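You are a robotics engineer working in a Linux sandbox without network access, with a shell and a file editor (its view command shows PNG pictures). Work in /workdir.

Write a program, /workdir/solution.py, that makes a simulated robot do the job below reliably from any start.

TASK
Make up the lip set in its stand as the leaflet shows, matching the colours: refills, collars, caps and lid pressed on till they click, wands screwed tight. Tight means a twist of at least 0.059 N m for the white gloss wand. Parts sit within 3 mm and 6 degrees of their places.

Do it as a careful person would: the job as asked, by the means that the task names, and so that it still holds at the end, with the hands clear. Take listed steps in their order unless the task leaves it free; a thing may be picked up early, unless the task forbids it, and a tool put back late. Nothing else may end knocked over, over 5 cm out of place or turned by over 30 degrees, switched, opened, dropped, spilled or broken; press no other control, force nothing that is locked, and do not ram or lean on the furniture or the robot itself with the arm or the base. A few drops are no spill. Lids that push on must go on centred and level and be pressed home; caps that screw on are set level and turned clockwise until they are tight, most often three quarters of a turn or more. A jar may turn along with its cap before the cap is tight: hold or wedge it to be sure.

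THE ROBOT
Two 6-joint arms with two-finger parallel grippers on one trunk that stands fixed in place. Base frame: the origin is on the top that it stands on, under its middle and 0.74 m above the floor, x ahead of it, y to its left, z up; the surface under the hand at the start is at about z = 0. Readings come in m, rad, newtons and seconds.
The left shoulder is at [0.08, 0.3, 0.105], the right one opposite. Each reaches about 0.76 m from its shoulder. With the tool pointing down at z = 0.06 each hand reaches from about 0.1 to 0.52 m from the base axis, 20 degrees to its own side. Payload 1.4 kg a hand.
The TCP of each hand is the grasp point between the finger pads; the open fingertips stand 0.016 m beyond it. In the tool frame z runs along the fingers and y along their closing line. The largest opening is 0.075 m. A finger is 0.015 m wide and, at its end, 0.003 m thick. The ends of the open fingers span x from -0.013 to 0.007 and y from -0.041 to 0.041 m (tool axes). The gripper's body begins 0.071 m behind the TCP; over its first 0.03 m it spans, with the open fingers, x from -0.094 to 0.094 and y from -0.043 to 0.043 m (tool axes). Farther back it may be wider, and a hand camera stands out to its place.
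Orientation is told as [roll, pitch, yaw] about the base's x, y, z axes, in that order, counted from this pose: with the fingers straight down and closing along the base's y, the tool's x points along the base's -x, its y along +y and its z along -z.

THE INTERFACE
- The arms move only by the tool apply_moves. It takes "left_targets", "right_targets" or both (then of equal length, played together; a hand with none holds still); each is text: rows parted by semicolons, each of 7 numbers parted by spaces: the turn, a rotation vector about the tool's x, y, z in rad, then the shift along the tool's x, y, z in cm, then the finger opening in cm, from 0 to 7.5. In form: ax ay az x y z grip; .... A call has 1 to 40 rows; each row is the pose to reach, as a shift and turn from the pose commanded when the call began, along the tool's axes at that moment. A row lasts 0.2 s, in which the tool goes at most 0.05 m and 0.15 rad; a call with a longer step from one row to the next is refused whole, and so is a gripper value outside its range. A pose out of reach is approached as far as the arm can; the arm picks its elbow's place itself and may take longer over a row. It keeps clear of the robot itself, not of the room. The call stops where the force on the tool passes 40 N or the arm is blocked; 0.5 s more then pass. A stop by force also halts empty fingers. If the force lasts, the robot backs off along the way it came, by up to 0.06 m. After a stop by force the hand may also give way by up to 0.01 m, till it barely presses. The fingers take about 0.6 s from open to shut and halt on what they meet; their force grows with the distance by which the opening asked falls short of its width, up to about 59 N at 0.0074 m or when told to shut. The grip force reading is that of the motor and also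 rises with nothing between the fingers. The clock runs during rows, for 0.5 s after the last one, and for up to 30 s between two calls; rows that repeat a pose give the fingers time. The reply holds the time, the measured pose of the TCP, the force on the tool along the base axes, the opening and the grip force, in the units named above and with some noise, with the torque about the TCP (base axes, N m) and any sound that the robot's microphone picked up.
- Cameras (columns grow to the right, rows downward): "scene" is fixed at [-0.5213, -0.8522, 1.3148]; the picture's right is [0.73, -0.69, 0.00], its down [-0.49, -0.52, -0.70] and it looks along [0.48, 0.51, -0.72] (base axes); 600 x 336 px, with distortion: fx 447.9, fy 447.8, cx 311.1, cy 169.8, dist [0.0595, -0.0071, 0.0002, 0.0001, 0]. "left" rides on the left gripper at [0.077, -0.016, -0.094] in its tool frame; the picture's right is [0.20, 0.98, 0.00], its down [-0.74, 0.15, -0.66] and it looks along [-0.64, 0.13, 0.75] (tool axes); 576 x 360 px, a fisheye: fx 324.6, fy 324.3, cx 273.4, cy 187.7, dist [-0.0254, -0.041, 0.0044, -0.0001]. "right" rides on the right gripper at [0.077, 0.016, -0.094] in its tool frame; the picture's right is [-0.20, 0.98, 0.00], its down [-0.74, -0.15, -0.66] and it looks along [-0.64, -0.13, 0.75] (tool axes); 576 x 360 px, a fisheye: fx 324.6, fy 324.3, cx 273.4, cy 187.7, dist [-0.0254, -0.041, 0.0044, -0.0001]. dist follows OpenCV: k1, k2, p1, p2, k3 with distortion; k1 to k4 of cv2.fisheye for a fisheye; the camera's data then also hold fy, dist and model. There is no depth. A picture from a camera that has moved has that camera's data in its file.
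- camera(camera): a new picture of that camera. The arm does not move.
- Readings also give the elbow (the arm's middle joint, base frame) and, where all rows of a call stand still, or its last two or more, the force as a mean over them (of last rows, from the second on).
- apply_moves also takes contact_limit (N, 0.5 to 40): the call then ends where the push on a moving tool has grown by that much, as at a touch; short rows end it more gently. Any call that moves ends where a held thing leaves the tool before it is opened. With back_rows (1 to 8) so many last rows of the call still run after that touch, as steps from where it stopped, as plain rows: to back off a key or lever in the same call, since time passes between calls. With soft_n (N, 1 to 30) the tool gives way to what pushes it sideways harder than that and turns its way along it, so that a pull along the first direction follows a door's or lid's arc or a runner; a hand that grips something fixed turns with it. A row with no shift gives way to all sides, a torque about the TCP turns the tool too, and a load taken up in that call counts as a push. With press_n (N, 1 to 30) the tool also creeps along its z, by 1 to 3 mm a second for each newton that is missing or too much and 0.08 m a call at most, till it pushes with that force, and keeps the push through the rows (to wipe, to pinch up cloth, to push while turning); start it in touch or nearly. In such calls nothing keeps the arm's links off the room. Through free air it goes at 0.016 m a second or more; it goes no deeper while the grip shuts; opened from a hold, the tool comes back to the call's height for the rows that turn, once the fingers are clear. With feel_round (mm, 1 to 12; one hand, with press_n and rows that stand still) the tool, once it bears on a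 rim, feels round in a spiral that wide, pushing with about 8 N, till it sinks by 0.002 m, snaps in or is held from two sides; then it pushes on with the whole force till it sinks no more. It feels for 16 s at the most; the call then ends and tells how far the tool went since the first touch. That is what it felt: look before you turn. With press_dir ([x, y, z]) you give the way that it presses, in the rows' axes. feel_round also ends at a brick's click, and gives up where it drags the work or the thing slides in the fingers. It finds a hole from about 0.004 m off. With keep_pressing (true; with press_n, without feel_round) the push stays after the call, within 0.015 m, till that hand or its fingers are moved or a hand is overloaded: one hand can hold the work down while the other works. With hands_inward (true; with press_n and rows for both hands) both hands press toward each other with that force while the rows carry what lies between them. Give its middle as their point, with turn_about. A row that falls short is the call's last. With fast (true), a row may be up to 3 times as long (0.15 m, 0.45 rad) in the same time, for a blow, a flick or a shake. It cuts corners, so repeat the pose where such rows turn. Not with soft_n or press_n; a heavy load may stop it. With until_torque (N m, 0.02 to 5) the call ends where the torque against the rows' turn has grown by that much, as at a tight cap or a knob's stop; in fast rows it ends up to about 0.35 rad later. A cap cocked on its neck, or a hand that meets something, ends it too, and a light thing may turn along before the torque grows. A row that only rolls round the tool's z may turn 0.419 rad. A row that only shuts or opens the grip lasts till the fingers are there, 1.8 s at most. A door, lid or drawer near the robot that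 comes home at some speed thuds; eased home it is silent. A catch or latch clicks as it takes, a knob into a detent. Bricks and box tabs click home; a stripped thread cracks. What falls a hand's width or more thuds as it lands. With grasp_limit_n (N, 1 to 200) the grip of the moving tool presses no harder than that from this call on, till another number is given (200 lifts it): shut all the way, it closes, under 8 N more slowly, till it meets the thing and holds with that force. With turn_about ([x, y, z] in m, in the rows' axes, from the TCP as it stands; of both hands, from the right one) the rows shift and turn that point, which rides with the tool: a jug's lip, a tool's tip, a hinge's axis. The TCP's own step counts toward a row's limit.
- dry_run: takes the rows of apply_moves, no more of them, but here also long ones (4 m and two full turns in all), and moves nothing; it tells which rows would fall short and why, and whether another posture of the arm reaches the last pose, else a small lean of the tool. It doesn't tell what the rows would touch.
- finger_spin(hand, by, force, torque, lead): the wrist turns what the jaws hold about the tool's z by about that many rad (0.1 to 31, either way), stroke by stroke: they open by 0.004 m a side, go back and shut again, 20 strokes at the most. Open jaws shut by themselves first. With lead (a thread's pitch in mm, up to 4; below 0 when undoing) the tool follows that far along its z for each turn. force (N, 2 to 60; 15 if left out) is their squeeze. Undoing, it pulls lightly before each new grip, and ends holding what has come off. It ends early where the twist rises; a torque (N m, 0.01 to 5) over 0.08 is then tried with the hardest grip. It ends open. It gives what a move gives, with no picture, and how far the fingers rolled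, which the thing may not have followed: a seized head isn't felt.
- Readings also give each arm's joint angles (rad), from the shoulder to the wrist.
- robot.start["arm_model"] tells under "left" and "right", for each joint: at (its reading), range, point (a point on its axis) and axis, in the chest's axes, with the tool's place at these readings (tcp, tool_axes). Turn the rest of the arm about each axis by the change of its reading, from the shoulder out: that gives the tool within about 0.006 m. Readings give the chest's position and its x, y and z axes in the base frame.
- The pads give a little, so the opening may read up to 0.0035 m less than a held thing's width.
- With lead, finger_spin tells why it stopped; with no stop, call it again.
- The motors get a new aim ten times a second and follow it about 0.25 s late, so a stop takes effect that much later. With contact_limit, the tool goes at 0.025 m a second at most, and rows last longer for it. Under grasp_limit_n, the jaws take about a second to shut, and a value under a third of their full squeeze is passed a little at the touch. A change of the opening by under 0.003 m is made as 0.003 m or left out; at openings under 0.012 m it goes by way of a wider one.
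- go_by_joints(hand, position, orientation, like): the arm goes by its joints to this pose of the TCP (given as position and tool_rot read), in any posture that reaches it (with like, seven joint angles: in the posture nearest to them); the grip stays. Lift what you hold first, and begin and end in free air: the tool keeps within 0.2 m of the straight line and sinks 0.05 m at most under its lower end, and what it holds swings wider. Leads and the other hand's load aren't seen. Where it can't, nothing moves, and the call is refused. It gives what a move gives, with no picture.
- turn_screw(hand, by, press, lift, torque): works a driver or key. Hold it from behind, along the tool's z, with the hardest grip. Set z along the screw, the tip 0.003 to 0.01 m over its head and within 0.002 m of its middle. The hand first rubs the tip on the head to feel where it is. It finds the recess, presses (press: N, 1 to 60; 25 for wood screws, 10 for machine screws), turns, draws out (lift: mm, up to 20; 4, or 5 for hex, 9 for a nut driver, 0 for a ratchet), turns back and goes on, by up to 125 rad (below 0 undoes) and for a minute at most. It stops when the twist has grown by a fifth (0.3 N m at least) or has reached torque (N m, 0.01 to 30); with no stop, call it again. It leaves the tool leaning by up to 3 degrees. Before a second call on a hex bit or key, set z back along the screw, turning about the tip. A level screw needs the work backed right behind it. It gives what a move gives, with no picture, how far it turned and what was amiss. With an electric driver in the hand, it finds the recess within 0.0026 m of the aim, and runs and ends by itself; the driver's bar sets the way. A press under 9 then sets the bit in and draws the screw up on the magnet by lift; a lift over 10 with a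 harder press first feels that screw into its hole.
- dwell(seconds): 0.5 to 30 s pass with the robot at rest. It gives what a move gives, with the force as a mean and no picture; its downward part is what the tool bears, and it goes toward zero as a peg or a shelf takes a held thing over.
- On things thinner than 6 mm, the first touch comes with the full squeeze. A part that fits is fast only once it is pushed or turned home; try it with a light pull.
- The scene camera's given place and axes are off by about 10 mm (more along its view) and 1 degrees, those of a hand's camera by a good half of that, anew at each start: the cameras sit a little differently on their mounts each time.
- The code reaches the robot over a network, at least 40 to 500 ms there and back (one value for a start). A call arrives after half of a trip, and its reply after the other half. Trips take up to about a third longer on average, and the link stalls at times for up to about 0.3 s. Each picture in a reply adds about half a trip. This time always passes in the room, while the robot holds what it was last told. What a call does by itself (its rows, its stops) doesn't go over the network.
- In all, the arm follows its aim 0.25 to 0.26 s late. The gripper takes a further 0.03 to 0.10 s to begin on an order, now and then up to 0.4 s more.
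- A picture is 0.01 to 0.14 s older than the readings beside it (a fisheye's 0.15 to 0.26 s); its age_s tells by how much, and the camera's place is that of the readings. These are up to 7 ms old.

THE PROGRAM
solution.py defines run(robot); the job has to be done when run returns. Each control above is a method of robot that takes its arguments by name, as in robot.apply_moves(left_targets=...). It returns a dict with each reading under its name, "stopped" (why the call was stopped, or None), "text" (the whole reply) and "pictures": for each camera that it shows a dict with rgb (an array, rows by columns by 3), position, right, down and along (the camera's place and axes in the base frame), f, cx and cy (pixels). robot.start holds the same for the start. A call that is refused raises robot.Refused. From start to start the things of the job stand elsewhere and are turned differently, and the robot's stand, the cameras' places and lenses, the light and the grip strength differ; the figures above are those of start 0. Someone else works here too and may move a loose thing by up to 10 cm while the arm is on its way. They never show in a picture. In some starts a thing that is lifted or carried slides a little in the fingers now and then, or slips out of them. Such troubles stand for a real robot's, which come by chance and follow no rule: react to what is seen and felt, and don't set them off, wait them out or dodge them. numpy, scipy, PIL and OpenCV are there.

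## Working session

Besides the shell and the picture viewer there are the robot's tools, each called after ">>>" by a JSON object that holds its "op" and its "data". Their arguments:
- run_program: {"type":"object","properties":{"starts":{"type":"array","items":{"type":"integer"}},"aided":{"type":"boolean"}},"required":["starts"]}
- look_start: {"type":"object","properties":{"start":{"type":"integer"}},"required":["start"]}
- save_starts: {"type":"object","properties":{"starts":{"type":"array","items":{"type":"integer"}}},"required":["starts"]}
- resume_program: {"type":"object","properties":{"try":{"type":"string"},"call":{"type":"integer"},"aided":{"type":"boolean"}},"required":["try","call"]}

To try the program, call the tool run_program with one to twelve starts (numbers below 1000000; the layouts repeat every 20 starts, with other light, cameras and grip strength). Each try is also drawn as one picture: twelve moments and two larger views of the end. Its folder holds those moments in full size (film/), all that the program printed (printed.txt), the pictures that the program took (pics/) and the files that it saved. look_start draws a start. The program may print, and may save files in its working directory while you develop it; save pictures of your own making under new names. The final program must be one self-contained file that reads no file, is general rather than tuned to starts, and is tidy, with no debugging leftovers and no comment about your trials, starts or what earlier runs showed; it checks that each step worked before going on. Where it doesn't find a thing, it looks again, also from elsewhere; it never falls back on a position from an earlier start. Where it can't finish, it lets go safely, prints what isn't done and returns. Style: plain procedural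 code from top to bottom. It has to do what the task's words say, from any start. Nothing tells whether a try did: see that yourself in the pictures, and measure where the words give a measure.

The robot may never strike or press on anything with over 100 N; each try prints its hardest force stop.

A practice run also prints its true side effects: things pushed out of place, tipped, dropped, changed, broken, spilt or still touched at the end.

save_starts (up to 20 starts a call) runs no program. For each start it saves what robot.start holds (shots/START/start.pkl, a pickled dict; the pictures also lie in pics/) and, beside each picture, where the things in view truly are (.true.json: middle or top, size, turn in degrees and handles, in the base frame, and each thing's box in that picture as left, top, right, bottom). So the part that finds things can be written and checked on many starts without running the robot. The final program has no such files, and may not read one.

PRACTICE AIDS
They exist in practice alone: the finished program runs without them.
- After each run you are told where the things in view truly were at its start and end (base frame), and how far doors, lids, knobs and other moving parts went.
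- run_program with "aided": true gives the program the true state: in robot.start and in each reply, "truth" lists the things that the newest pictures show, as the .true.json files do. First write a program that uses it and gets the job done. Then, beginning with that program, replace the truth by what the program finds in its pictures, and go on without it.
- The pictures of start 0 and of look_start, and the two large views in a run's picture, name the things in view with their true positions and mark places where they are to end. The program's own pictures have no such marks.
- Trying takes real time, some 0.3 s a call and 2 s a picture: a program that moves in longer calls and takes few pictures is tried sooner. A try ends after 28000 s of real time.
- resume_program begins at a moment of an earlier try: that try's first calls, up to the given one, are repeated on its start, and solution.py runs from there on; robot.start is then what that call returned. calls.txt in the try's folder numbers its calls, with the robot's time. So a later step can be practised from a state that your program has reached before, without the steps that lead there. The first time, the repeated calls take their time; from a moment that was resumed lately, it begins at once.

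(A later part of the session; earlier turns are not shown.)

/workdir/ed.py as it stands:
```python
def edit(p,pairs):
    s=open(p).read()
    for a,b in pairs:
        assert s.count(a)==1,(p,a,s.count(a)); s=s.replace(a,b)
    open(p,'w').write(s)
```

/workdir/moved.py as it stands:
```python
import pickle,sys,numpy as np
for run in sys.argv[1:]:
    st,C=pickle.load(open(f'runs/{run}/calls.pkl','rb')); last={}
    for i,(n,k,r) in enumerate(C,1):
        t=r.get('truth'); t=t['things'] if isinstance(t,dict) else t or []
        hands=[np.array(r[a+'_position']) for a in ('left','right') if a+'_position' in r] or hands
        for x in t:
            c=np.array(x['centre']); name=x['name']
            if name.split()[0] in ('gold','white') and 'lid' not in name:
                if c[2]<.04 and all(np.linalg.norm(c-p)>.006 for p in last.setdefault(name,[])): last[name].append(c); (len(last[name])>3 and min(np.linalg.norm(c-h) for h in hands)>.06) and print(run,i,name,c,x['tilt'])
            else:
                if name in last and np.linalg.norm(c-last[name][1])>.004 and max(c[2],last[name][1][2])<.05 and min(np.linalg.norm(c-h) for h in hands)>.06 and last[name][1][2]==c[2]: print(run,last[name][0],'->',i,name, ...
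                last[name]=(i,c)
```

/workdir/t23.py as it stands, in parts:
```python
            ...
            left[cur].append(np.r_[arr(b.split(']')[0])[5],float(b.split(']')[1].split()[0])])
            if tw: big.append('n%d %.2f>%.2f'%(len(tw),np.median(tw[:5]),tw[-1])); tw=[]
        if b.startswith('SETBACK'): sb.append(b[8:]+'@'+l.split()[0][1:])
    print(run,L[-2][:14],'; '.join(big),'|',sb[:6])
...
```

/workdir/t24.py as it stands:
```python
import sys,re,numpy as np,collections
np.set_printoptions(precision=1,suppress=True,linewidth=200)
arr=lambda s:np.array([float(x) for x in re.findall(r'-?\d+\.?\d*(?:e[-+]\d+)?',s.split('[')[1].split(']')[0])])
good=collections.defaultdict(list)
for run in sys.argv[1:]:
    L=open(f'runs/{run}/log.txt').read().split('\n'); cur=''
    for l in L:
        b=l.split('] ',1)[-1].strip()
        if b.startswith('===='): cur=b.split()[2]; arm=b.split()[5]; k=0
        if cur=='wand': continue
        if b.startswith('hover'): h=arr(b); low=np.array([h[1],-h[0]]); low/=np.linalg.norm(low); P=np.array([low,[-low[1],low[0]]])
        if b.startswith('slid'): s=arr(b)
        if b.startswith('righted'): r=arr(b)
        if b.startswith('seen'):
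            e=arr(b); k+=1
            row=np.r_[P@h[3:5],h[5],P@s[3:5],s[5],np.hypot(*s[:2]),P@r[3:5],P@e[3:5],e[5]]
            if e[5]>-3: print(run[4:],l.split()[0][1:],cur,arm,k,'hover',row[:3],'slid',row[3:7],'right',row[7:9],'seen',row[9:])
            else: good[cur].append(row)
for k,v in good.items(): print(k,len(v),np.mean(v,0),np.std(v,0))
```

>>> {"op": "run_program", "data": {"starts": [43,44,48,50,51,52,53,54,56,57,58,59], "aided": true}}

```text
start 43: the program ran to its end; ended at 1799 s after 1019 calls; force stops 0; side effects: none; picture: runs/027_start43/film.png
truly, at the start (base frame, m): stone lip set stand middle [0.309, 0.024, 0.015], turned -10.0 degrees; red lipstick case middle [0.264, 0.196, 0.026], turned 93.0 degrees; pink lipstick case middle [0.258, 0.32, 0.026], turned 93.0 degrees; purple lipstick case middle [0.261, 0.258, 0.026], turned 93.0 degrees; orange gloss tube middle [0.338, -0.267, 0.044], turned 83.0 degrees; brown gloss tube middle [0.33, -0.329, 0.044], turned 83.0 degrees; teal gloss tube middle [0.346, -0.206, 0.044], turned 83.0 degrees; green balm pot middle [0.281, 0.378, 0.02], turned 93.0 degrees; red lipstick refill middle [0.331, 0.261, 0.029], turned 93.0 degrees; gold lipstick cap middle [0.398, 0.326, 0.032], turned 93.0 degrees; pink lipstick refill middle [0.334, 0.199, 0.029], turned 93.0 degrees; gold lipstick cap middle [0.401, 0.264, 0.032], turned 93.0 degrees; purple lipstick refill middle [0.328, 0.323, 0.029], turned 93.0 degrees; gold lipstick cap middle [0.404, 0.202, 0.032], turned 93.0 degrees; gold gloss collar middle [0.277, -0.197, 0.01], turned 83.0 degrees; white gloss wand middle [0.417, -0.215, 0.05], turned 83.0 degrees
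truly, at the end (base frame, m): stone lip set stand middle [0.309, 0.024, 0.015], turned -10.0 degrees; pink lipstick case middle [0.274, 0.001, 0.035], turned -10.0 degrees; purple lipstick case middle [0.325, -0.008, 0.035], turned -10.0 degrees; brown gloss tube middle [0.284, 0.057, 0.045], turned 167.0 degrees; teal gloss tube middle [0.335, 0.047, 0.045], turned 168.0 degrees; green balm pot middle [0.388, 0.009, 0.035], turned 80.0 degrees; gold lipstick cap middle [0.274, 0.001, 0.071], turned 45.0 degrees; gold lipstick cap middle [0.325, -0.008, 0.071], turned 59.0 degrees; gold gloss collar middle [0.284, 0.057, 0.069], turned 128.0 degrees; white gloss wand middle [0.284, 0.057, 0.069], turned 135.0 degrees; gold gloss collar middle [0.335, 0.047, 0.069], turned 158.0 degrees; white gloss wand middle [0.335, 0.047, 0.069], turned 139.0 degrees; gold balm lid middle [0.388, 0.009, 0.049], turned 57.0 degrees; lilac t-shirt middle [0.338, 0.591, 0.04], its own corners (two of the hem, then the upper outer ends) [[0.343, 0.672, 0.007], [0.361, 0.596, 0.006], [0.24, 0.575, 0.006], [0.411, 0.652, 0.008]], the middle of its top edge [0.285, 0.499, 0.007], 17% lying open; dark lipstick tray middle [0.33, 0.292, 0.007], turned -87.0 degrees; dark gloss tray middle [0.334, -0.298, 0.028], turned -97.0 degrees
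case at the red pocket: the red case is not where it was
The lip set is made up.

start 44: the program ran to its end; ended at 1794 s after 1022 calls; force stops 0; side effects: none; picture: runs/027_start44/film.png
truly, at the start (base frame, m): stone lip set stand middle [0.329, -0.142, 0.015], turned -94.0 degrees; red lipstick case middle [0.31, 0.05, 0.026], turned 86.0 degrees; pink lipstick case middle [0.318, 0.173, 0.026], turned 86.0 degrees; purple lipstick case middle [0.314, 0.112, 0.026], turned 86.0 degrees; orange gloss tube middle [0.38, -0.404, 0.044], turned 91.0 degrees; brown gloss tube middle [0.381, -0.466, 0.044], turned 91.0 degrees; teal gloss tube middle [0.379, -0.342, 0.044], turned 91.0 degrees; green balm pot middle [0.346, 0.229, 0.02], turned 86.0 degrees; red lipstick refill middle [0.384, 0.107, 0.029], turned 86.0 degrees; gold lipstick cap middle [0.458, 0.165, 0.032], turned 86.0 degrees; pink lipstick refill middle [0.38, 0.045, 0.029], turned 86.0 degrees; gold lipstick cap middle [0.454, 0.103, 0.032], turned 86.0 degrees; purple lipstick refill middle [0.388, 0.169, 0.029], turned 86.0 degrees; gold lipstick cap middle [0.45, 0.041, 0.032], turned 86.0 degrees; gold gloss collar middle [0.309, -0.343, 0.01], turned 91.0 degrees; white gloss wand middle [0.451, -0.341, 0.05], turned 91.0 degrees
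truly, at the end (base frame, m): stone lip set stand middle [0.329, -0.142, 0.015], turned -94.0 degrees; pink lipstick case middle [0.304, -0.111, 0.035], turned -4.0 degrees; purple lipstick case middle [0.3, -0.162, 0.035], turned 86.0 degrees; brown gloss tube middle [0.359, -0.114, 0.045], turned 84.0 degrees; teal gloss tube middle [0.355, -0.166, 0.045], turned 84.0 degrees; green balm pot middle [0.324, -0.222, 0.035], turned -4.0 degrees; gold lipstick cap middle [0.308, -0.059, 0.071], turned 49.0 degrees; gold lipstick cap middle [0.304, -0.111, 0.071], turned 53.0 degrees; gold lipstick cap middle [0.3, -0.162, 0.071], turned 76.0 degrees; white gloss wand middle [0.363, -0.063, 0.069], turned 132.0 degrees; white gloss wand middle [0.359, -0.114, 0.069], turned 136.0 degrees; gold gloss collar middle [0.355, -0.166, 0.069], turned 146.0 degrees; white gloss wand middle [0.355, -0.166, 0.069], turned 136.0 degrees; gold balm lid middle [0.324, -0.222, 0.049], turned -3.0 degrees; lilac t-shirt middle [0.388, 0.441, 0.04], its own corners (two of the hem, then the upper outer ends) [[0.393, 0.522, 0.007], [0.411, 0.446, 0.006], [0.29, 0.425, 0.006], [0.461, 0.502, 0.008]], the middle of its top edge [0.335, 0.349, 0.007], 17% lying open; white laundry basket middle [0.378, 0.45, 0.05], turned 180.0 degrees
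The lip set is made up.

start 48: the program ran to its end; ended at 1697 s after 997 calls; force stops 0; side effects: none; picture: runs/027_start48/film.png
truly, at the start (base frame, m): stone lip set stand middle [0.29, -0.14, 0.015], turned 178.0 degrees; red lipstick case middle [0.221, 0.076, 0.026], turned 88.0 degrees; pink lipstick case middle [0.225, 0.2, 0.026], turned 88.0 degrees; purple lipstick case middle [0.223, 0.138, 0.026], turned 88.0 degrees; orange gloss tube middle [0.297, -0.37, 0.044], turned 90.0 degrees; brown gloss tube middle [0.297, -0.432, 0.044], turned 90.0 degrees; teal gloss tube middle [0.297, -0.308, 0.044], turned 90.0 degrees; green balm pot middle [0.252, 0.256, 0.02], turned 88.0 degrees; red lipstick refill middle [0.293, 0.136, 0.029], turned 88.0 degrees; gold lipstick cap middle [0.365, 0.195, 0.032], turned 88.0 degrees; pink lipstick refill middle [0.291, 0.074, 0.029], turned 88.0 degrees; gold lipstick cap middle [0.363, 0.133, 0.032], turned 88.0 degrees; purple lipstick refill middle [0.295, 0.198, 0.029], turned 88.0 degrees; gold lipstick cap middle [0.361, 0.071, 0.032], turned 88.0 degrees; gold gloss collar middle [0.227, -0.308, 0.01], turned 90.0 degrees; white gloss wand middle [0.369, -0.309, 0.05], turned 90.0 degrees
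truly, at the end (base frame, m): stone lip set stand middle [0.29, -0.14, 0.015], turned 178.0 degrees; red lipstick case middle [0.374, -0.114, 0.035], turned -2.0 degrees; pink lipstick case middle [0.322, -0.112, 0.035], turned -2.0 degrees; purple lipstick case middle [0.27, -0.111, 0.035], turned -2.0 degrees; orange gloss tube middle [0.372, -0.17, 0.045], turned 87.0 degrees; brown gloss tube middle [0.32, -0.168, 0.045], turned 85.0 degrees; teal gloss tube middle [0.268, -0.167, 0.045], turned 86.0 degrees; green balm pot middle [0.21, -0.138, 0.035], turned 89.0 degrees; gold lipstick cap middle [0.374, -0.114, 0.071], turned 54.0 degrees; gold lipstick cap middle [0.322, -0.112, 0.071], turned 69.0 degrees; gold lipstick cap middle [0.27, -0.111, 0.071], turned 79.0 degrees; gold gloss collar middle [0.372, -0.17, 0.069], turned 153.0 degrees; white gloss wand middle [0.372, -0.17, 0.069], turned 112.0 degrees; gold gloss collar middle [0.32, -0.168, 0.069], turned 156.0 degrees; white gloss wand middle [0.32, -0.168, 0.069], turned 131.0 degrees; gold gloss collar middle [0.268, -0.167, 0.069], turned 165.0 degrees
The lip set is made up.

start 50: the program ran to its end; ended at 1663 s after 983 calls; force stops 0; side effects: none; picture: runs/027_start50/film.png
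truly, at the start (base frame, m): stone lip set stand middle [0.247, 0.023, 0.015], turned -173.0 degrees; red lipstick case middle [0.208, 0.173, 0.026], turned 89.0 degrees; pink lipstick case middle [0.209, 0.297, 0.026], turned 89.0 degrees; purple lipstick case middle [0.209, 0.235, 0.026], turned 89.0 degrees; orange gloss tube middle [0.286, -0.25, 0.044], turned 84.0 degrees; brown gloss tube middle [0.279, -0.312, 0.044], turned 84.0 degrees; teal gloss tube middle [0.292, -0.189, 0.044], turned 84.0 degrees; green balm pot middle [0.235, 0.354, 0.02], turned 89.0 degrees; red lipstick refill middle [0.279, 0.234, 0.029], turned 89.0 degrees; gold lipstick cap middle [0.349, 0.296, 0.032], turned 89.0 degrees; pink lipstick refill middle [0.278, 0.172, 0.029], turned 89.0 degrees; gold lipstick cap middle [0.349, 0.234, 0.032], turned 89.0 degrees; purple lipstick refill middle [0.279, 0.296, 0.029], turned 89.0 degrees; gold lipstick cap middle [0.348, 0.172, 0.032], turned 89.0 degrees; gold gloss collar middle [0.223, -0.181, 0.01], turned 84.0 degrees; white gloss wand middle [0.364, -0.196, 0.05], turned 84.0 degrees
truly, at the end (base frame, m): stone lip set stand middle [0.247, 0.023, 0.015], turned -173.0 degrees; red lipstick case middle [0.325, 0.061, 0.035], turned 7.0 degrees; pink lipstick case middle [0.273, 0.054, 0.035], turned -173.0 degrees; purple lipstick case middle [0.222, 0.048, 0.035], turned 97.0 degrees; orange gloss tube middle [0.332, 0.006, 0.045], turned 95.0 degrees; brown gloss tube middle [0.28, -0.001, 0.045], turned -176.0 degrees; teal gloss tube middle [0.229, -0.007, 0.045], turned -175.0 degrees; green balm pot middle [0.168, 0.012, 0.035], turned 7.0 degrees; gold lipstick cap middle [0.325, 0.061, 0.071], turned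 48.0 degrees; gold lipstick cap middle [0.273, 0.054, 0.071], turned 53.0 degrees; gold lipstick cap middle [0.222, 0.048, 0.071], turned 56.0 degrees; gold gloss collar middle [0.332, 0.006, 0.069], turned 97.0 degrees; white gloss wand middle [0.332, 0.006, 0.069], turned 111.0 degrees; gold gloss collar middle [0.28, -0.001, 0.069], turned 134.0 degrees; white gloss wand middle [0.28, -0.001, 0.069], turned 126.0 degrees; gold gloss collar middle [0.229, -0.007, 0.069], turned -179.0 degrees
The lip set is made up.

start 51: the program ran to its end; ended at 1586 s after 976 calls; force stops 0; side effects: none; picture: runs/027_start51/film.png
truly, at the start (base frame, m): stone lip set stand middle [0.291, 0.02, 0.015], turned 178.0 degrees; red lipstick case middle [0.258, 0.182, 0.026], turned 89.0 degrees; pink lipstick case middle [0.259, 0.306, 0.026], turned 89.0 degrees; purple lipstick case middle [0.259, 0.244, 0.026], turned 89.0 degrees; orange gloss tube middle [0.341, -0.24, 0.044], turned 86.0 degrees; brown gloss tube middle [0.337, -0.302, 0.044], turned 86.0 degrees; teal gloss tube middle [0.345, -0.178, 0.044], turned 86.0 degrees; green balm pot middle [0.285, 0.363, 0.02], turned 89.0 degrees; red lipstick refill middle [0.329, 0.243, 0.029], turned 89.0 degrees; gold lipstick cap middle [0.399, 0.304, 0.032], turned 89.0 degrees; pink lipstick refill middle [0.328, 0.181, 0.029], turned 89.0 degrees; gold lipstick cap middle [0.399, 0.242, 0.032], turned 89.0 degrees; purple lipstick refill middle [0.329, 0.305, 0.029], turned 89.0 degrees; gold lipstick cap middle [0.398, 0.18, 0.032], turned 89.0 degrees; gold gloss collar middle [0.275, -0.174, 0.01], turned 86.0 degrees; white gloss wand middle [0.417, -0.183, 0.05], turned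 86.0 degrees
truly, at the end (base frame, m): stone lip set stand middle [0.291, 0.02, 0.015], turned 178.0 degrees; red lipstick case middle [0.374, 0.044, 0.035], turned 88.0 degrees; pink lipstick case middle [0.322, 0.047, 0.035], turned 88.0 degrees; purple lipstick case middle [0.271, 0.049, 0.035], turned 88.0 degrees; orange gloss tube middle [0.372, -0.011, 0.045], turned 85.0 degrees; brown gloss tube middle [0.32, -0.009, 0.045], turned 175.0 degrees; teal gloss tube middle [0.268, -0.007, 0.045], turned 175.0 degrees; green balm pot middle [0.211, 0.023, 0.035], turned 88.0 degrees; gold lipstick cap middle [0.374, 0.044, 0.071], turned 50.0 degrees; gold lipstick cap middle [0.322, 0.047, 0.071], turned 55.0 degrees; gold lipstick cap middle [0.271, 0.049, 0.071], turned 59.0 degrees; white gloss wand middle [0.372, -0.011, 0.069], turned 108.0 degrees; white gloss wand middle [0.32, -0.009, 0.069], turned 123.0 degrees; gold gloss collar middle [0.268, -0.007, 0.069], turned 137.0 degrees; white gloss wand middle [0.268, -0.007, 0.069], turned 139.0 degrees; gold balm lid middle [0.211, 0.023, 0.049], turned 17.0 degrees
The lip set is made up.

start 52: the program ran to its end; ended at 1646 s after 992 calls; force stops 1, the hardest at 41 N; side effects: none; picture: runs/027_start52/film.png
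truly, at the start (base frame, m): stone lip set stand middle [0.337, -0.039, 0.015], turned 148.0 degrees; red lipstick case middle [0.308, 0.132, 0.026], turned 90.0 degrees; pink lipstick case middle [0.308, 0.256, 0.026], turned 90.0 degrees; purple lipstick case middle [0.308, 0.194, 0.026], turned 90.0 degrees; orange gloss tube middle [0.386, -0.318, 0.044], turned 83.0 degrees; brown gloss tube middle [0.378, -0.379, 0.044], turned 83.0 degrees; teal gloss tube middle [0.393, -0.256, 0.044], turned 83.0 degrees; green balm pot middle [0.333, 0.313, 0.02], turned 90.0 degrees; red lipstick refill middle [0.378, 0.194, 0.029], turned 90.0 degrees; gold lipstick cap middle [0.448, 0.256, 0.032], turned 90.0 degrees; pink lipstick refill middle [0.378, 0.132, 0.029], turned 90.0 degrees; gold lipstick cap middle [0.448, 0.194, 0.032], turned 90.0 degrees; purple lipstick refill middle [0.378, 0.256, 0.029], turned 90.0 degrees; gold lipstick cap middle [0.448, 0.132, 0.032], turned 90.0 degrees; gold gloss collar middle [0.324, -0.247, 0.01], turned 83.0 degrees; white gloss wand middle [0.465, -0.265, 0.05], turned 83.0 degrees
truly, at the end (base frame, m): stone lip set stand middle [0.337, -0.039, 0.015], turned 148.0 degrees; red lipstick case middle [0.422, -0.059, 0.035], turned 58.0 degrees; pink lipstick case middle [0.378, -0.032, 0.035], turned 58.0 degrees; purple lipstick case middle [0.334, -0.004, 0.035], turned 58.0 degrees; orange gloss tube middle [0.392, -0.106, 0.045], turned 146.0 degrees; brown gloss tube middle [0.348, -0.079, 0.045], turned 146.0 degrees; teal gloss tube middle [0.304, -0.051, 0.045], turned 146.0 degrees; green balm pot middle [0.27, 0.004, 0.035], turned 58.0 degrees; gold lipstick cap middle [0.422, -0.059, 0.071], turned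 32.0 degrees; gold lipstick cap middle [0.378, -0.032, 0.071], turned 59.0 degrees; gold lipstick cap middle [0.334, -0.004, 0.071], turned 66.0 degrees; gold gloss collar middle [0.348, -0.079, 0.069], turned 119.0 degrees; white gloss wand middle [0.348, -0.079, 0.069], turned 122.0 degrees; gold gloss collar middle [0.304, -0.051, 0.069], turned 142.0 degrees; white gloss wand middle [0.304, -0.051, 0.069], turned 138.0 degrees; gold balm lid middle [0.27, 0.004, 0.049], turned 6.0 degrees
The lip set is made up.

start 53: the program ran to its end; ended at 1487 s after 913 calls; force stops 0; side effects: none; picture: runs/027_start53/film.png
truly, at the start (base frame, m): stone lip set stand middle [0.23, 0.034, 0.015], turned 161.0 degrees; red lipstick case middle [0.215, 0.224, 0.026], turned 87.0 degrees; pink lipstick case middle [0.222, 0.347, 0.026], turned 87.0 degrees; purple lipstick case middle [0.218, 0.286, 0.026], turned 87.0 degrees; orange gloss tube middle [0.291, -0.203, 0.044], turned 92.0 degrees; brown gloss tube middle [0.293, -0.265, 0.044], turned 92.0 degrees; teal gloss tube middle [0.289, -0.141, 0.044], turned 92.0 degrees; green balm pot middle [0.25, 0.403, 0.02], turned 87.0 degrees; red lipstick refill middle [0.288, 0.282, 0.029], turned 87.0 degrees; gold lipstick cap middle [0.361, 0.34, 0.032], turned 87.0 degrees; pink lipstick refill middle [0.284, 0.22, 0.029], turned 87.0 degrees; gold lipstick cap middle [0.358, 0.278, 0.032], turned 87.0 degrees; purple lipstick refill middle [0.291, 0.343, 0.029], turned 87.0 degrees; gold lipstick cap middle [0.354, 0.216, 0.032], turned 87.0 degrees; gold gloss collar middle [0.219, -0.143, 0.01], turned 92.0 degrees; white gloss wand middle [0.361, -0.138, 0.05], turned 92.0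 degrees
truly, at the end (base frame, m): stone lip set stand middle [0.23, 0.034, 0.015], turned 161.0 degrees; red lipstick case middle [0.317, 0.033, 0.035], turned 71.0 degrees; pink lipstick case middle [0.268, 0.05, 0.035], turned -19.0 degrees; purple lipstick case middle [0.218, 0.067, 0.035], turned 161.0 degrees; orange gloss tube middle [0.298, -0.019, 0.045], turned 159.0 degrees; brown gloss tube middle [0.249, -0.002, 0.045], turned 158.0 degrees; teal gloss tube middle [0.2, 0.014, 0.045], turned 159.0 degrees; green balm pot middle [0.154, 0.059, 0.035], turned 71.0 degrees; gold lipstick cap middle [0.317, 0.033, 0.071], turned 34.0 degrees; gold lipstick cap middle [0.268, 0.05, 0.071], turned 42.0 degrees; gold lipstick cap middle [0.218, 0.067, 0.071], turned 48.0 degrees; gold gloss collar middle [0.298, -0.019, 0.069], turned 107.0 degrees; white gloss wand middle [0.298, -0.019, 0.069], turned 110.0 degrees; gold gloss collar middle [0.249, -0.002, 0.069], turned 117.0 degrees; white gloss wand middle [0.249, -0.002, 0.069], turned 128.0 degrees; gold gloss collar middle [0.2, 0.014, 0.069], turned 164.0 degrees
The lip set is made up.

start 54: the program ran to its end; ended at 2039 s after 1156 calls; force stops 0; side effects: none; picture: runs/027_start54/film.png
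truly, at the start (base frame, m): stone lip set stand middle [0.265, -0.178, 0.015], turned 11.0 degrees; red lipstick case middle [0.272, 0.021, 0.026], turned 91.0 degrees; pink lipstick case middle [0.27, 0.145, 0.026], turned 91.0 degrees; purple lipstick case middle [0.271, 0.083, 0.026], turned 91.0 degrees; orange gloss tube middle [0.336, -0.396, 0.044], turned 91.0 degrees; brown gloss tube middle [0.337, -0.458, 0.044], turned 91.0 degrees; teal gloss tube middle [0.334, -0.334, 0.044], turned 91.0 degrees; green balm pot middle [0.295, 0.202, 0.02], turned 91.0 degrees; red lipstick refill middle [0.341, 0.084, 0.029], turned 91.0 degrees; gold lipstick cap middle [0.41, 0.146, 0.032], turned 91.0 degrees; pink lipstick refill middle [0.342, 0.022, 0.029], turned 91.0 degrees; gold lipstick cap middle [0.411, 0.084, 0.032], turned 91.0 degrees; purple lipstick refill middle [0.34, 0.145, 0.029], turned 91.0 degrees; gold lipstick cap middle [0.412, 0.022, 0.032], turned 91.0 degrees; gold gloss collar middle [0.264, -0.336, 0.01], turned 91.0 degrees; white gloss wand middle [0.406, -0.333, 0.05], turned 91.0 degrees
truly, at the end (base frame, m): stone lip set stand middle [0.265, -0.178, 0.015], turned 11.0 degrees; red lipstick case middle [0.191, -0.222, 0.035], turned -79.0 degrees; pink lipstick case middle [0.242, -0.211, 0.035], turned 11.0 degrees; purple lipstick case middle [0.292, -0.201, 0.035], turned 11.0 degrees; orange gloss tube middle [0.179, -0.167, 0.045], turned 98.0 degrees; brown gloss tube middle [0.23, -0.157, 0.045], turned 98.0 degrees; teal gloss tube middle [0.282, -0.147, 0.045], turned 99.0 degrees; green balm pot middle [0.344, -0.163, 0.035], turned -79.0 degrees; gold lipstick cap middle [0.191, -0.222, 0.071], turned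 58.0 degrees; gold lipstick cap middle [0.242, -0.211, 0.071], turned 29.0 degrees; gold lipstick cap middle [0.292, -0.201, 0.071], turned 91.0 degrees; gold gloss collar middle [0.179, -0.167, 0.069], turned 131.0 degrees; white gloss wand middle [0.179, -0.167, 0.069], turned 145.0 degrees; gold gloss collar middle [0.23, -0.157, 0.069], turned 157.0 degrees; white gloss wand middle [0.23, -0.157, 0.069], turned 145.0 degrees; gold gloss collar middle [0.282, -0.147, 0.069], turned 163.0 degrees
pot at the green pocket: the green pot is not where it was
The lip set is made up.

start 56: the program ran to its end; ended at 1802 s after 1023 calls; force stops 0; side effects: none; picture: runs/027_start56/film.png
truly, at the start (base frame, m): stone lip set stand middle [0.316, 0.056, 0.015], turned -81.0 degrees; red lipstick case middle [0.272, 0.237, 0.026], turned 94.0 degrees; pink lipstick case middle [0.264, 0.36, 0.026], turned 94.0 degrees; purple lipstick case middle [0.268, 0.299, 0.026], turned 94.0 degrees; orange gloss tube middle [0.337, -0.192, 0.044], turned 92.0 degrees; brown gloss tube middle [0.339, -0.254, 0.044], turned 92.0 degrees; teal gloss tube middle [0.334, -0.13, 0.044], turned 92.0 degrees; green balm pot middle [0.285, 0.419, 0.02], turned 94.0 degrees; red lipstick refill middle [0.338, 0.303, 0.029], turned 94.0 degrees; gold lipstick cap middle [0.404, 0.37, 0.032], turned 94.0 degrees; pink lipstick refill middle [0.342, 0.241, 0.029], turned 94.0 degrees; gold lipstick cap middle [0.408, 0.308, 0.032], turned 94.0 degrees; purple lipstick refill middle [0.334, 0.365, 0.029], turned 94.0 degrees; gold lipstick cap middle [0.412, 0.246, 0.032], turned 94.0 degrees; gold gloss collar middle [0.264, -0.133, 0.01], turned 92.0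 degrees; white gloss wand middle [0.406, -0.127, 0.05], turned 92.0 degrees
truly, at the end (base frame, m): stone lip set stand middle [0.316, 0.056, 0.015], turned -80.0 degrees; red lipstick case middle [0.275, 0.132, 0.035], turned 9.0 degrees; pink lipstick case middle [0.284, 0.081, 0.035], turned -80.0 degrees; purple lipstick case middle [0.292, 0.029, 0.035], turned 10.0 degrees; orange gloss tube middle [0.33, 0.142, 0.045], turned -172.0 degrees; brown gloss tube middle [0.339, 0.09, 0.045], turned -173.0 degrees; teal gloss tube middle [0.347, 0.039, 0.045], turned 97.0 degrees; green balm pot middle [0.33, -0.023, 0.035], turned 10.0 degrees; gold lipstick cap middle [0.275, 0.132, 0.071], turned 41.0 degrees; gold lipstick cap middle [0.284, 0.081, 0.071], turned 46.0 degrees; gold lipstick cap middle [0.292, 0.029, 0.071], turned 51.0 degrees; white gloss wand middle [0.33, 0.142, 0.069], turned 111.0 degrees; gold gloss collar middle [0.339, 0.09, 0.069], turned 122.0 degrees; white gloss wand middle [0.339, 0.09, 0.069], turned 128.0 degrees; gold gloss collar middle [0.347, 0.039, 0.069], turned 117.0 degrees; white gloss wand middle [0.347, 0.039, 0.069], turned 133.0 degrees
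collar at the teal pocket: the gold collar is not where it was
The lip set is made up.

start 57: the program ran to its end; ended at 1641 s after 1020 calls; force stops 0; side effects: none; picture: runs/027_start57/film.png
truly, at the start (base frame, m): stone lip set stand middle [0.344, -0.054, 0.015], turned 45.0 degrees; red lipstick case middle [0.265, 0.125, 0.026], turned 92.0 degrees; pink lipstick case middle [0.261, 0.249, 0.026], turned 92.0 degrees; purple lipstick case middle [0.263, 0.187, 0.026], turned 92.0 degrees; orange gloss tube middle [0.334, -0.302, 0.044], turned 93.0 degrees; brown gloss tube middle [0.337, -0.364, 0.044], turned 93.0 degrees; teal gloss tube middle [0.331, -0.24, 0.044], turned 93.0 degrees; green balm pot middle [0.284, 0.307, 0.02], turned 92.0 degrees; red lipstick refill middle [0.333, 0.189, 0.029], turned 92.0 degrees; gold lipstick cap middle [0.4, 0.254, 0.032], turned 92.0 degrees; pink lipstick refill middle [0.335, 0.127, 0.029], turned 92.0 degrees; gold lipstick cap middle [0.403, 0.192, 0.032], turned 92.0 degrees; purple lipstick refill middle [0.33, 0.251, 0.029], turned 92.0 degrees; gold lipstick cap middle [0.405, 0.13, 0.032], turned 92.0 degrees; gold gloss collar middle [0.262, -0.243, 0.01], turned 93.0 degrees; white gloss wand middle [0.403, -0.237, 0.05], turned 93.0 degrees
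truly, at the end (base frame, m): stone lip set stand middle [0.344, -0.054, 0.015], turned 45.0 degrees; red lipstick case middle [0.306, -0.131, 0.035], turned 45.0 degrees; pink lipstick case middle [0.343, -0.095, 0.035], turned 45.0 degrees; purple lipstick case middle [0.38, -0.058, 0.035], turned 135.0 degrees; orange gloss tube middle [0.266, -0.092, 0.045], turned 132.0 degrees; brown gloss tube middle [0.303, -0.055, 0.045], turned 133.0 degrees; teal gloss tube middle [0.34, -0.019, 0.045], turned 132.0 degrees; green balm pot middle [0.401, 0.002, 0.035], turned 135.0 degrees; gold lipstick cap middle [0.306, -0.131, 0.071], turned 19.0 degrees; gold lipstick cap middle [0.343, -0.095, 0.071], turned 35.0 degrees; gold lipstick cap middle [0.38, -0.058, 0.071], turned 52.0 degrees; gold gloss collar middle [0.266, -0.092, 0.069], turned 144.0 degrees; white gloss wand middle [0.266, -0.092, 0.069], turned 126.0 degrees; gold gloss collar middle [0.303, -0.055, 0.069], turned 160.0 degrees; white gloss wand middle [0.303, -0.055, 0.069], turned 137.0 degrees; gold gloss collar middle [0.34, -0.019, 0.069], turned 156.0 degrees
The lip set is made up.

start 58: the program ran to its end; ended at 2125 s after 1119 calls; force stops 0; side effects: none; picture: runs/027_start58/film.png
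truly, at the start (base frame, m): stone lip set stand middle [0.313, -0.007, 0.015], turned 76.0 degrees; red lipstick case middle [0.321, 0.173, 0.026], turned 93.0 degrees; pink lipstick case middle [0.316, 0.297, 0.026], turned 93.0 degrees; purple lipstick case middle [0.319, 0.235, 0.026], turned 93.0 degrees; orange gloss tube middle [0.38, -0.251, 0.044], turned 88.0 degrees; brown gloss tube middle [0.378, -0.313, 0.044], turned 88.0 degrees; teal gloss tube middle [0.383, -0.189, 0.044], turned 88.0 degrees; green balm pot middle [0.338, 0.355, 0.02], turned 93.0 degrees; red lipstick refill middle [0.388, 0.238, 0.029], turned 93.0 degrees; gold lipstick cap middle [0.456, 0.303, 0.032], turned 93.0 degrees; pink lipstick refill middle [0.391, 0.176, 0.029], turned 93.0 degrees; gold lipstick cap middle [0.458, 0.241, 0.032], turned 93.0 degrees; purple lipstick refill middle [0.386, 0.3, 0.029], turned 93.0 degrees; gold lipstick cap middle [0.461, 0.179, 0.032], turned 93.0 degrees; gold gloss collar middle [0.313, -0.187, 0.01], turned 88.0 degrees; white gloss wand middle [0.455, -0.192, 0.05], turned 88.0 degrees
truly, at the end (base frame, m): stone lip set stand middle [0.313, -0.007, 0.015], turned 76.0 degrees; red lipstick case middle [0.321, -0.094, 0.035], turned -14.0 degrees; pink lipstick case middle [0.333, -0.043, 0.035], turned -14.0 degrees; purple lipstick case middle [0.346, 0.007, 0.035], turned -14.0 degrees; orange gloss tube middle [0.266, -0.08, 0.045], turned 164.0 degrees; brown gloss tube middle [0.279, -0.029, 0.045], turned 164.0 degrees; teal gloss tube middle [0.291, 0.021, 0.045], turned 164.0 degrees; green balm pot middle [0.333, 0.07, 0.035], turned 76.0 degrees; gold lipstick cap middle [0.321, -0.094, 0.071], turned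 36.0 degrees; gold lipstick cap middle [0.333, -0.043, 0.071], turned 50.0 degrees; gold lipstick cap middle [0.346, 0.007, 0.071], turned 64.0 degrees; gold gloss collar middle [0.266, -0.08, 0.069], turned 107.0 degrees; white gloss wand middle [0.266, -0.08, 0.069], turned 117.0 degrees; gold gloss collar middle [0.279, -0.029, 0.069], turned 124.0 degrees; white gloss wand middle [0.279, -0.029, 0.069], turned 129.0 degrees; gold gloss collar middle [0.291, 0.021, 0.069], turned 142.0 degrees
screwing the wand at the teal pocket: the red case is not where it was
The lip set is made up.

start 59: the program ran to its end; ended at 1841 s after 1108 calls; force stops 0; side effects: none; picture: runs/027_start59/film.png
truly, at the start (base frame, m): stone lip set stand middle [0.289, -0.05, 0.015], turned -56.0 degrees; red lipstick case middle [0.258, 0.132, 0.026], turned 90.0 degrees; pink lipstick case middle [0.258, 0.256, 0.026], turned 90.0 degrees; purple lipstick case middle [0.258, 0.194, 0.026], turned 90.0 degrees; orange gloss tube middle [0.328, -0.294, 0.044], turned 90.0 degrees; brown gloss tube middle [0.328, -0.356, 0.044], turned 90.0 degrees; teal gloss tube middle [0.328, -0.232, 0.044], turned 90.0 degrees; green balm pot middle [0.283, 0.313, 0.02], turned 90.0 degrees; red lipstick refill middle [0.328, 0.194, 0.029], turned 90.0 degrees; gold lipstick cap middle [0.398, 0.256, 0.032], turned 90.0 degrees; pink lipstick refill middle [0.328, 0.132, 0.029], turned 90.0 degrees; gold lipstick cap middle [0.398, 0.194, 0.032], turned 90.0 degrees; purple lipstick refill middle [0.328, 0.256, 0.029], turned 90.0 degrees; gold lipstick cap middle [0.398, 0.132, 0.032], turned 90.0 degrees; gold gloss collar middle [0.258, -0.232, 0.01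], turned 90.0 degrees; white gloss wand middle [0.4, -0.232, 0.05], turned 90.0 degrees
truly, at the end (base frame, m): stone lip set stand middle [0.289, -0.05, 0.015], turned -56.0 degrees; red lipstick case middle [0.22, 0.002, 0.035], turned 34.0 degrees; pink lipstick case middle [0.249, -0.041, 0.035], turned 34.0 degrees; purple lipstick case middle [0.278, -0.084, 0.035], turned 34.0 degrees; orange gloss tube middle [0.266, 0.034, 0.045], turned 121.0 degrees; brown gloss tube middle [0.295, -0.009, 0.045], turned 122.0 degrees; teal gloss tube middle [0.325, -0.053, 0.045], turned 121.0 degrees; green balm pot middle [0.334, -0.117, 0.035], turned 34.0 degrees; gold lipstick cap middle [0.22, 0.002, 0.071], turned 36.0 degrees; gold lipstick cap middle [0.249, -0.041, 0.071], turned 26.0 degrees; gold lipstick cap middle [0.278, -0.084, 0.071], turned 76.0 degrees; white gloss wand middle [0.266, 0.034, 0.069], turned 134.0 degrees; gold gloss collar middle [0.295, -0.009, 0.069], turned 134.0 degrees; white gloss wand middle [0.295, -0.009, 0.069], turned 138.0 degrees; gold gloss collar middle [0.325, -0.053, 0.069], turned 145.0 degrees; white gloss wand middle [0.325, -0.053, 0.069], turned 140.0 degrees
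case at the pink pocket: the pink case would not go in
The lip set is made up.
```

```bash
cd /workdir; python - <<'E'
from ed import edit
edit('t23.py',[("""            if tw: big.append('n%d %.2f>%.2f'%(len(tw),np.median(tw[:5]),tw[-1])); tw=[]
""","""        if b.startswith('tight'): big.append(b[6:])
        if b.startswith('sink') or b.startswith('   sink'):
            if 'None' not in b: big.append('STOP@'+l.split()[0][1:])
""")])
E
python t23.py 027_start{43,44,48,50,51,52,53,54,56,57,58,59}; python t24.py 027_start{43,44,48,50,51,52,53,54,56,57,58,59}; python moved.py 027_start{43,54,56,58} | cut -c1-200
```

```text
027_start43 [1019 1799s] c 8 0.09 0.27; 8 0.09 0.26; 8 0.08 0.20 | ['the red case is not where it was@637']
027_start44 [1022 1794s] c 8 0.10 0.22; 8 0.10 0.29; 8 0.11 0.29; cap inhand[8, -71, 0, 3, 0, -1]@899 | []
027_start48 [997 1697s] ch 8 0.08 0.24; 8 0.08 0.24; 8 0.10 0.22 | []
027_start50 [983 1663s] ch 8 0.06 0.24; 8 0.08 0.24; 8 0.09 0.22; case att3@690 | []
027_start51 [976 1586s] ch 8 0.08 0.29; 8 0.09 0.28; 8 0.09 0.23 | []
027_start52 [992 1646s] ch STOP@231; 8 0.10 0.26; 8 0.09 0.28; 8 0.09 0.29 | []
027_start53 [913 1487s] ch 8 0.11 0.22; 8 0.09 0.27; 8 0.08 0.29 | []
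027_start54 [1156 2039s] c 9 0.10 0.23; 8 0.10 0.22; 8 0.09 0.21; case att3@679; refill att4@904 | ['the green pot is not where it was@1042']
027_start56 [1023 1802s] c tube att2@72; 8 0.09 0.25; 8 0.09 0.26; 8 0.09 0.27 | ['the gold collar is not where it was@242']
027_start57 [1020 1641s] c wand inhand[0, 74, 0, -4, 0, 0]@254; 8 0.10 0.21; 8 0.11 0.24; 8 0.08 0.24 | []
027_start58 [1119 2125s] c 8 0.08 0.27; 10 0.10 0.23; 8 0.07 0.25; case att3@784; lid inhand[-4, 72, 0, -1, 0, 1]@1103 | ['the red case is not where it was@610']
027_start59 [1108 1841s] c 8 0.07 0.18; 8 0.09 0.21; 8 0.11 0.27; case att5@786 | ['the pink case would not go in@709']
tube [35  0  1] z [-0.85  0.17  0.76  1.25  1.82] sup [0.6  0.65 0.76]
collar [36] z [-0.57 -0.09  0.43  1.14  1.58] sup [0.62 0.69 0.77]
wand [35  1] z [-3.02 -1.1  -0.34  0.48  0.89] sup [0.57 0.65 0.78]
case [29  3  0  3  0  1] z [-0.95 -0.38  0.15  0.7   1.32] sup [0.56 0.64 0.77]
refill [34  1  0  0  1] z [-0.36  0.49  1.02  1.58  1.76] sup [0.61 0.64 0.72]
cap [35  1] z [-1.25 -0.79 -0.12  0.51  0.84] sup [0.54 0.66 0.76]
pot [10  2] z [-0.93 -0.45  0.15  1.44  2.42] sup [0.52 0.53 0.61]
lid [12] z [-1.09 -0.78 -0.27  0.44  1.08] sup [0.63 0.69 0.84]
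start43 738 case left 1 hover [-3.1 -0.3  2.9] slid [ 0.7 -1.  -1.7 75.2] right [-0.7  0.4] seen [-1.3 -0.4 -1.6]
start48 640 case left 1 hover [-2.7 -0.8  5.3] slid [ 2.3  0.7 -1.1 78.4] right [5.3 0.8] seen [ 5.2  0.5 -0.1]
start48 943 pot left 1 hover [-5.3  0.9  1. ] slid [-1.3  1.8 -2.2 53.5] right [-1.5 -0.3] seen [-1.2  0.5 -1.4]
start50 662 case left 1 hover [-3.   0.1  2.1] slid [ 1.4 -0.5 -2.2 71.3] right [-1.3 -1.1] seen [-1.8 -0.9 -2. ]
start50 672 case left 2 hover [-4.9  1.2  4.7] slid [-0.4  1.3 -1.4 75.2] right [-2.8 -0.2] seen [-2.6  0.4 -1. ]
start50 682 case left 3 hover [-4.6  1.1  4.6] slid [ 0.5  1.3 -1.4 66.2] right [-0.7  0.6] seen [-0.1  1.9 -1.5]
start54 655 case right 1 hover [-6.3  2.2  7.2] slid [ 4.5 -0.7 -0.4 53.3] right [7.8 0.9] seen [8.4 1.3 0.1]
start54 663 case right 2 hover [-5.8  1.4  4.7] slid [ 3.5 -2.2 -0.8 51.8] right [ 6.6 -0.9] seen [ 7.6  0.2 -0. ]
start54 671 case right 3 hover [-6.8  3.5  6.7] slid [ 5.3 -1.  -0.8 49.9] right [6.6 0.2] seen [ 7.3  1.  -0.1]
start54 872 refill right 1 hover [-5.4  0.1  6.8] slid [ -1.2  -0.6  -1.4 116. ] right [-5.7  0.5] seen [-3.1 -0.2  0.4]
start54 879 refill right 2 hover [-3.  -0.5  6.4] slid [  0.6  -1.9  -0.7 117.2] right [-3.9 -1.6] seen [-3.  -0.3  1.1]
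start54 886 refill right 3 hover [-3.7  0.8  5.7] slid [  0.    0.1   0.2 117.1] right [-3.   0.5] seen [-4.7  1.3  1.4]
start54 896 refill right 4 hover [-3.6 -1.5  6.3] slid [  0.1  -2.9   0.4 114.8] right [-3.8 -2.2] seen [-3.1 -1.3  1.7]
start56 52 tube right 1 hover [-3.4  0.   1.4] slid [ 2.4 -0.1 -1.6 92. ] right [-0.2 -0.6] seen [ 0.7  0.3 -0.9]
start56 64 tube right 2 hover [-4.5 -0.3  4.6] slid [-0.6 -0.4 -1.  98.5] right [-0.9 -0.1] seen [-0.1  0.2 -1.6]
start56 973 pot left 1 hover [-3.7 -0.9  4.4] slid [13.3  1.4 -2.2  8.5] right [15.  -0.4] seen [14.7  0.5  0.1]
start57 748 refill left 1 hover [-2.5 -0.4  1.8] slid [  2.2  -0.2  -2.2 126.2] right [-0.2 -0.1] seen [ 1.6 -1.   3.6]
start58 750 case left 1 hover [-4.6 -1.1  3. ] slid [-0.7 -1.  -2.7 83. ] right [-3.   0.6] seen [-3.2 -0.2 -1.4]
start58 762 case left 2 hover [-3.9  0.9  3.8] slid [-0.2  0.5 -2.5 86.9] right [-2.4  1.6] seen [-3.1  0.  -1.6]
start58 775 case left 3 hover [-1.4  2.1  2.8] slid [ 2.4  1.9 -2.3 74.7] right [-0.5  2.7] seen [-0.8  2.5 -2.2]
start58 822 case left 1 hover [-5.   0.1  2.4] slid [-0.6 -0.9 -3.3 76.7] right [-3.  -0.4] seen [-2.5 -0.9 -1.1]
start59 652 case left 1 hover [-3.2 -1.1  4.5] slid [ 6.1  1.4 -1.9 74.8] right [8.3 3.8] seen [ 9.1  3.1 -1.2]
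start59 660 case left 2 hover [-3.4 -0.5  3.7] slid [12.1  2.5 -2.1 45.8] right [12.9  4.4] seen [12.7  3.8 -1.6]
start59 668 case left 3 hover [-4.7  0.2  4.6] slid [10.7  4.3 -2.5 46.1] right [11.8  6.3] seen [12.1  5.2 -1.9]
start59 675 case left 4 hover [-4.4 -1.6  4.6] slid [15.8  3.  -2.5 23.7] right [14.   4.5] seen [14.1  3.5 -1.8]
start59 682 case left 5 hover [-2.2 -0.1  4.7] slid [ 2.9  0.9 -2.4 77.3] right [5.9 2.6] seen [ 7.4  1.5 -1.9]
start59 689 case left 6 hover [-5.7 -0.7  4.2] slid [ 3.8 -2.8 -2.8 63.4] right [ 5.3 -1.7] seen [ 5.5 -1.7 -1.8]
start59 700 case left 7 hover [-5.   1.7  4.5] slid [ 7.6  1.1 -3.  48.7] right [8.9 2.2] seen [10.8  2.  -1.9]
start59 707 case left 8 hover [-4.7 -2.7  4.3] slid [ 4.5 -1.3 -2.1 66. ] right [6.4 0.5] seen [ 7.4  0.4 -2. ]
start59 745 case left 1 hover [-3.6 -0.8  4.3] slid [ 3.4 -2.3 -2.2 82.4] right [ 5.8 -1.9] seen [ 5.2 -2.5 -1.9]
start59 753 case left 2 hover [-4.6 -0.6  5.8] slid [ 3.1  0.8 -1.9 76.8] right [5.9 2.5] seen [ 6.5  2.3 -1.6]
start59 760 case left 3 hover [-4.6  0.6  5.6] slid [14.5  3.8 -2.6 31.4] right [16.1  5.2] seen [17.2  4.7 -1.6]
start59 771 case left 4 hover [-4.4 -1.8  6.3] slid [ 1.4 -2.4 -3.3 75.4] right [-1.6 -1.5] seen [-0.9 -1.9 -3. ]
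start59 779 case left 5 hover [-2.2 -1.1  5. ] slid [ 2.8 -0.8 -2.  80.4] right [4. 0.] seen [ 4.4 -1.  -2. ]
start59 950 cap left 1 hover [-0.2  1.2  5.5] slid [-1.4  0.9  0.7 76.9] right [-0.7  1.2] seen [-0.4  1.8  0.6]
tube 36 [-3.7  0.2  4.8  2.8 -0.  -2.8 81.   0.1  0.   0.1 -0.1 -7.8] [0.9 0.6 1.3 0.8 0.9 1.8 6.3 0.6 0.8 0.5 0.7 2.1]
collar 36 [  1.2   0.1   4.7  -4.6   0.2  -4.2 142.1  -2.4   0.1   0.1   0.   -9.2] [ 0.6  0.4  1.4  1.3  0.5  1.4 20.6  1.6  0.6  0.9  0.3  2.3]
case 36 [-3.9  0.   4.7  2.2 -0.1 -3.  72.8 -0.2  0.2 -0.4  0.1 -6.8] [ 0.9  0.6  1.2  0.8  1.4  1.1 10.2  0.8  1.3  0.7  1.3  2.1]
refill 36 [ -2.2   0.1   5.1   4.4  -0.1  -4.7 104.6   2.1   0.    0.8   0.1  -8.4] [ 0.6  0.5  1.3  1.6  0.7  2.4 11.1  1.1  0.6  0.7  0.4  1.4]
cap 36 [ 0.9  0.2  4.7 -3.4  0.  -5.3 68.3 -1.   0.1 -0.3  0.  -9.9] [0.6 0.3 1.4 1.3 0.7 1.5 8.3 1.1 0.5 0.7 0.4 1. ]
pot 12 [-3.4  0.2  4.2  2.4 -0.3 -4.  30.9 -0.6 -0.6 -0.7 -0.4 -8.1] [0.4 0.6 1.3 0.5 1.2 1.8 7.5 0.8 1.3 0.8 1.  1.6]
lid 12 [ 0.5  0.1  5.3 -2.   0.1 -4.6 73.6 -0.7  0.2 -0.5  0.  -6. ] [ 0.4  0.3  1.1  1.1  0.3  1.3 21.8  0.9  0.5  0.7  0.2  1.4]
027_start43 634 -> 635 red lipstick case [0.264 0.196 0.026] [0.302 0.252 0.026] 101.0 0
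027_start54 1040 -> 1041 green balm pot [0.295 0.202 0.02 ] [0.296 0.138 0.02 ] 91.0 0
```

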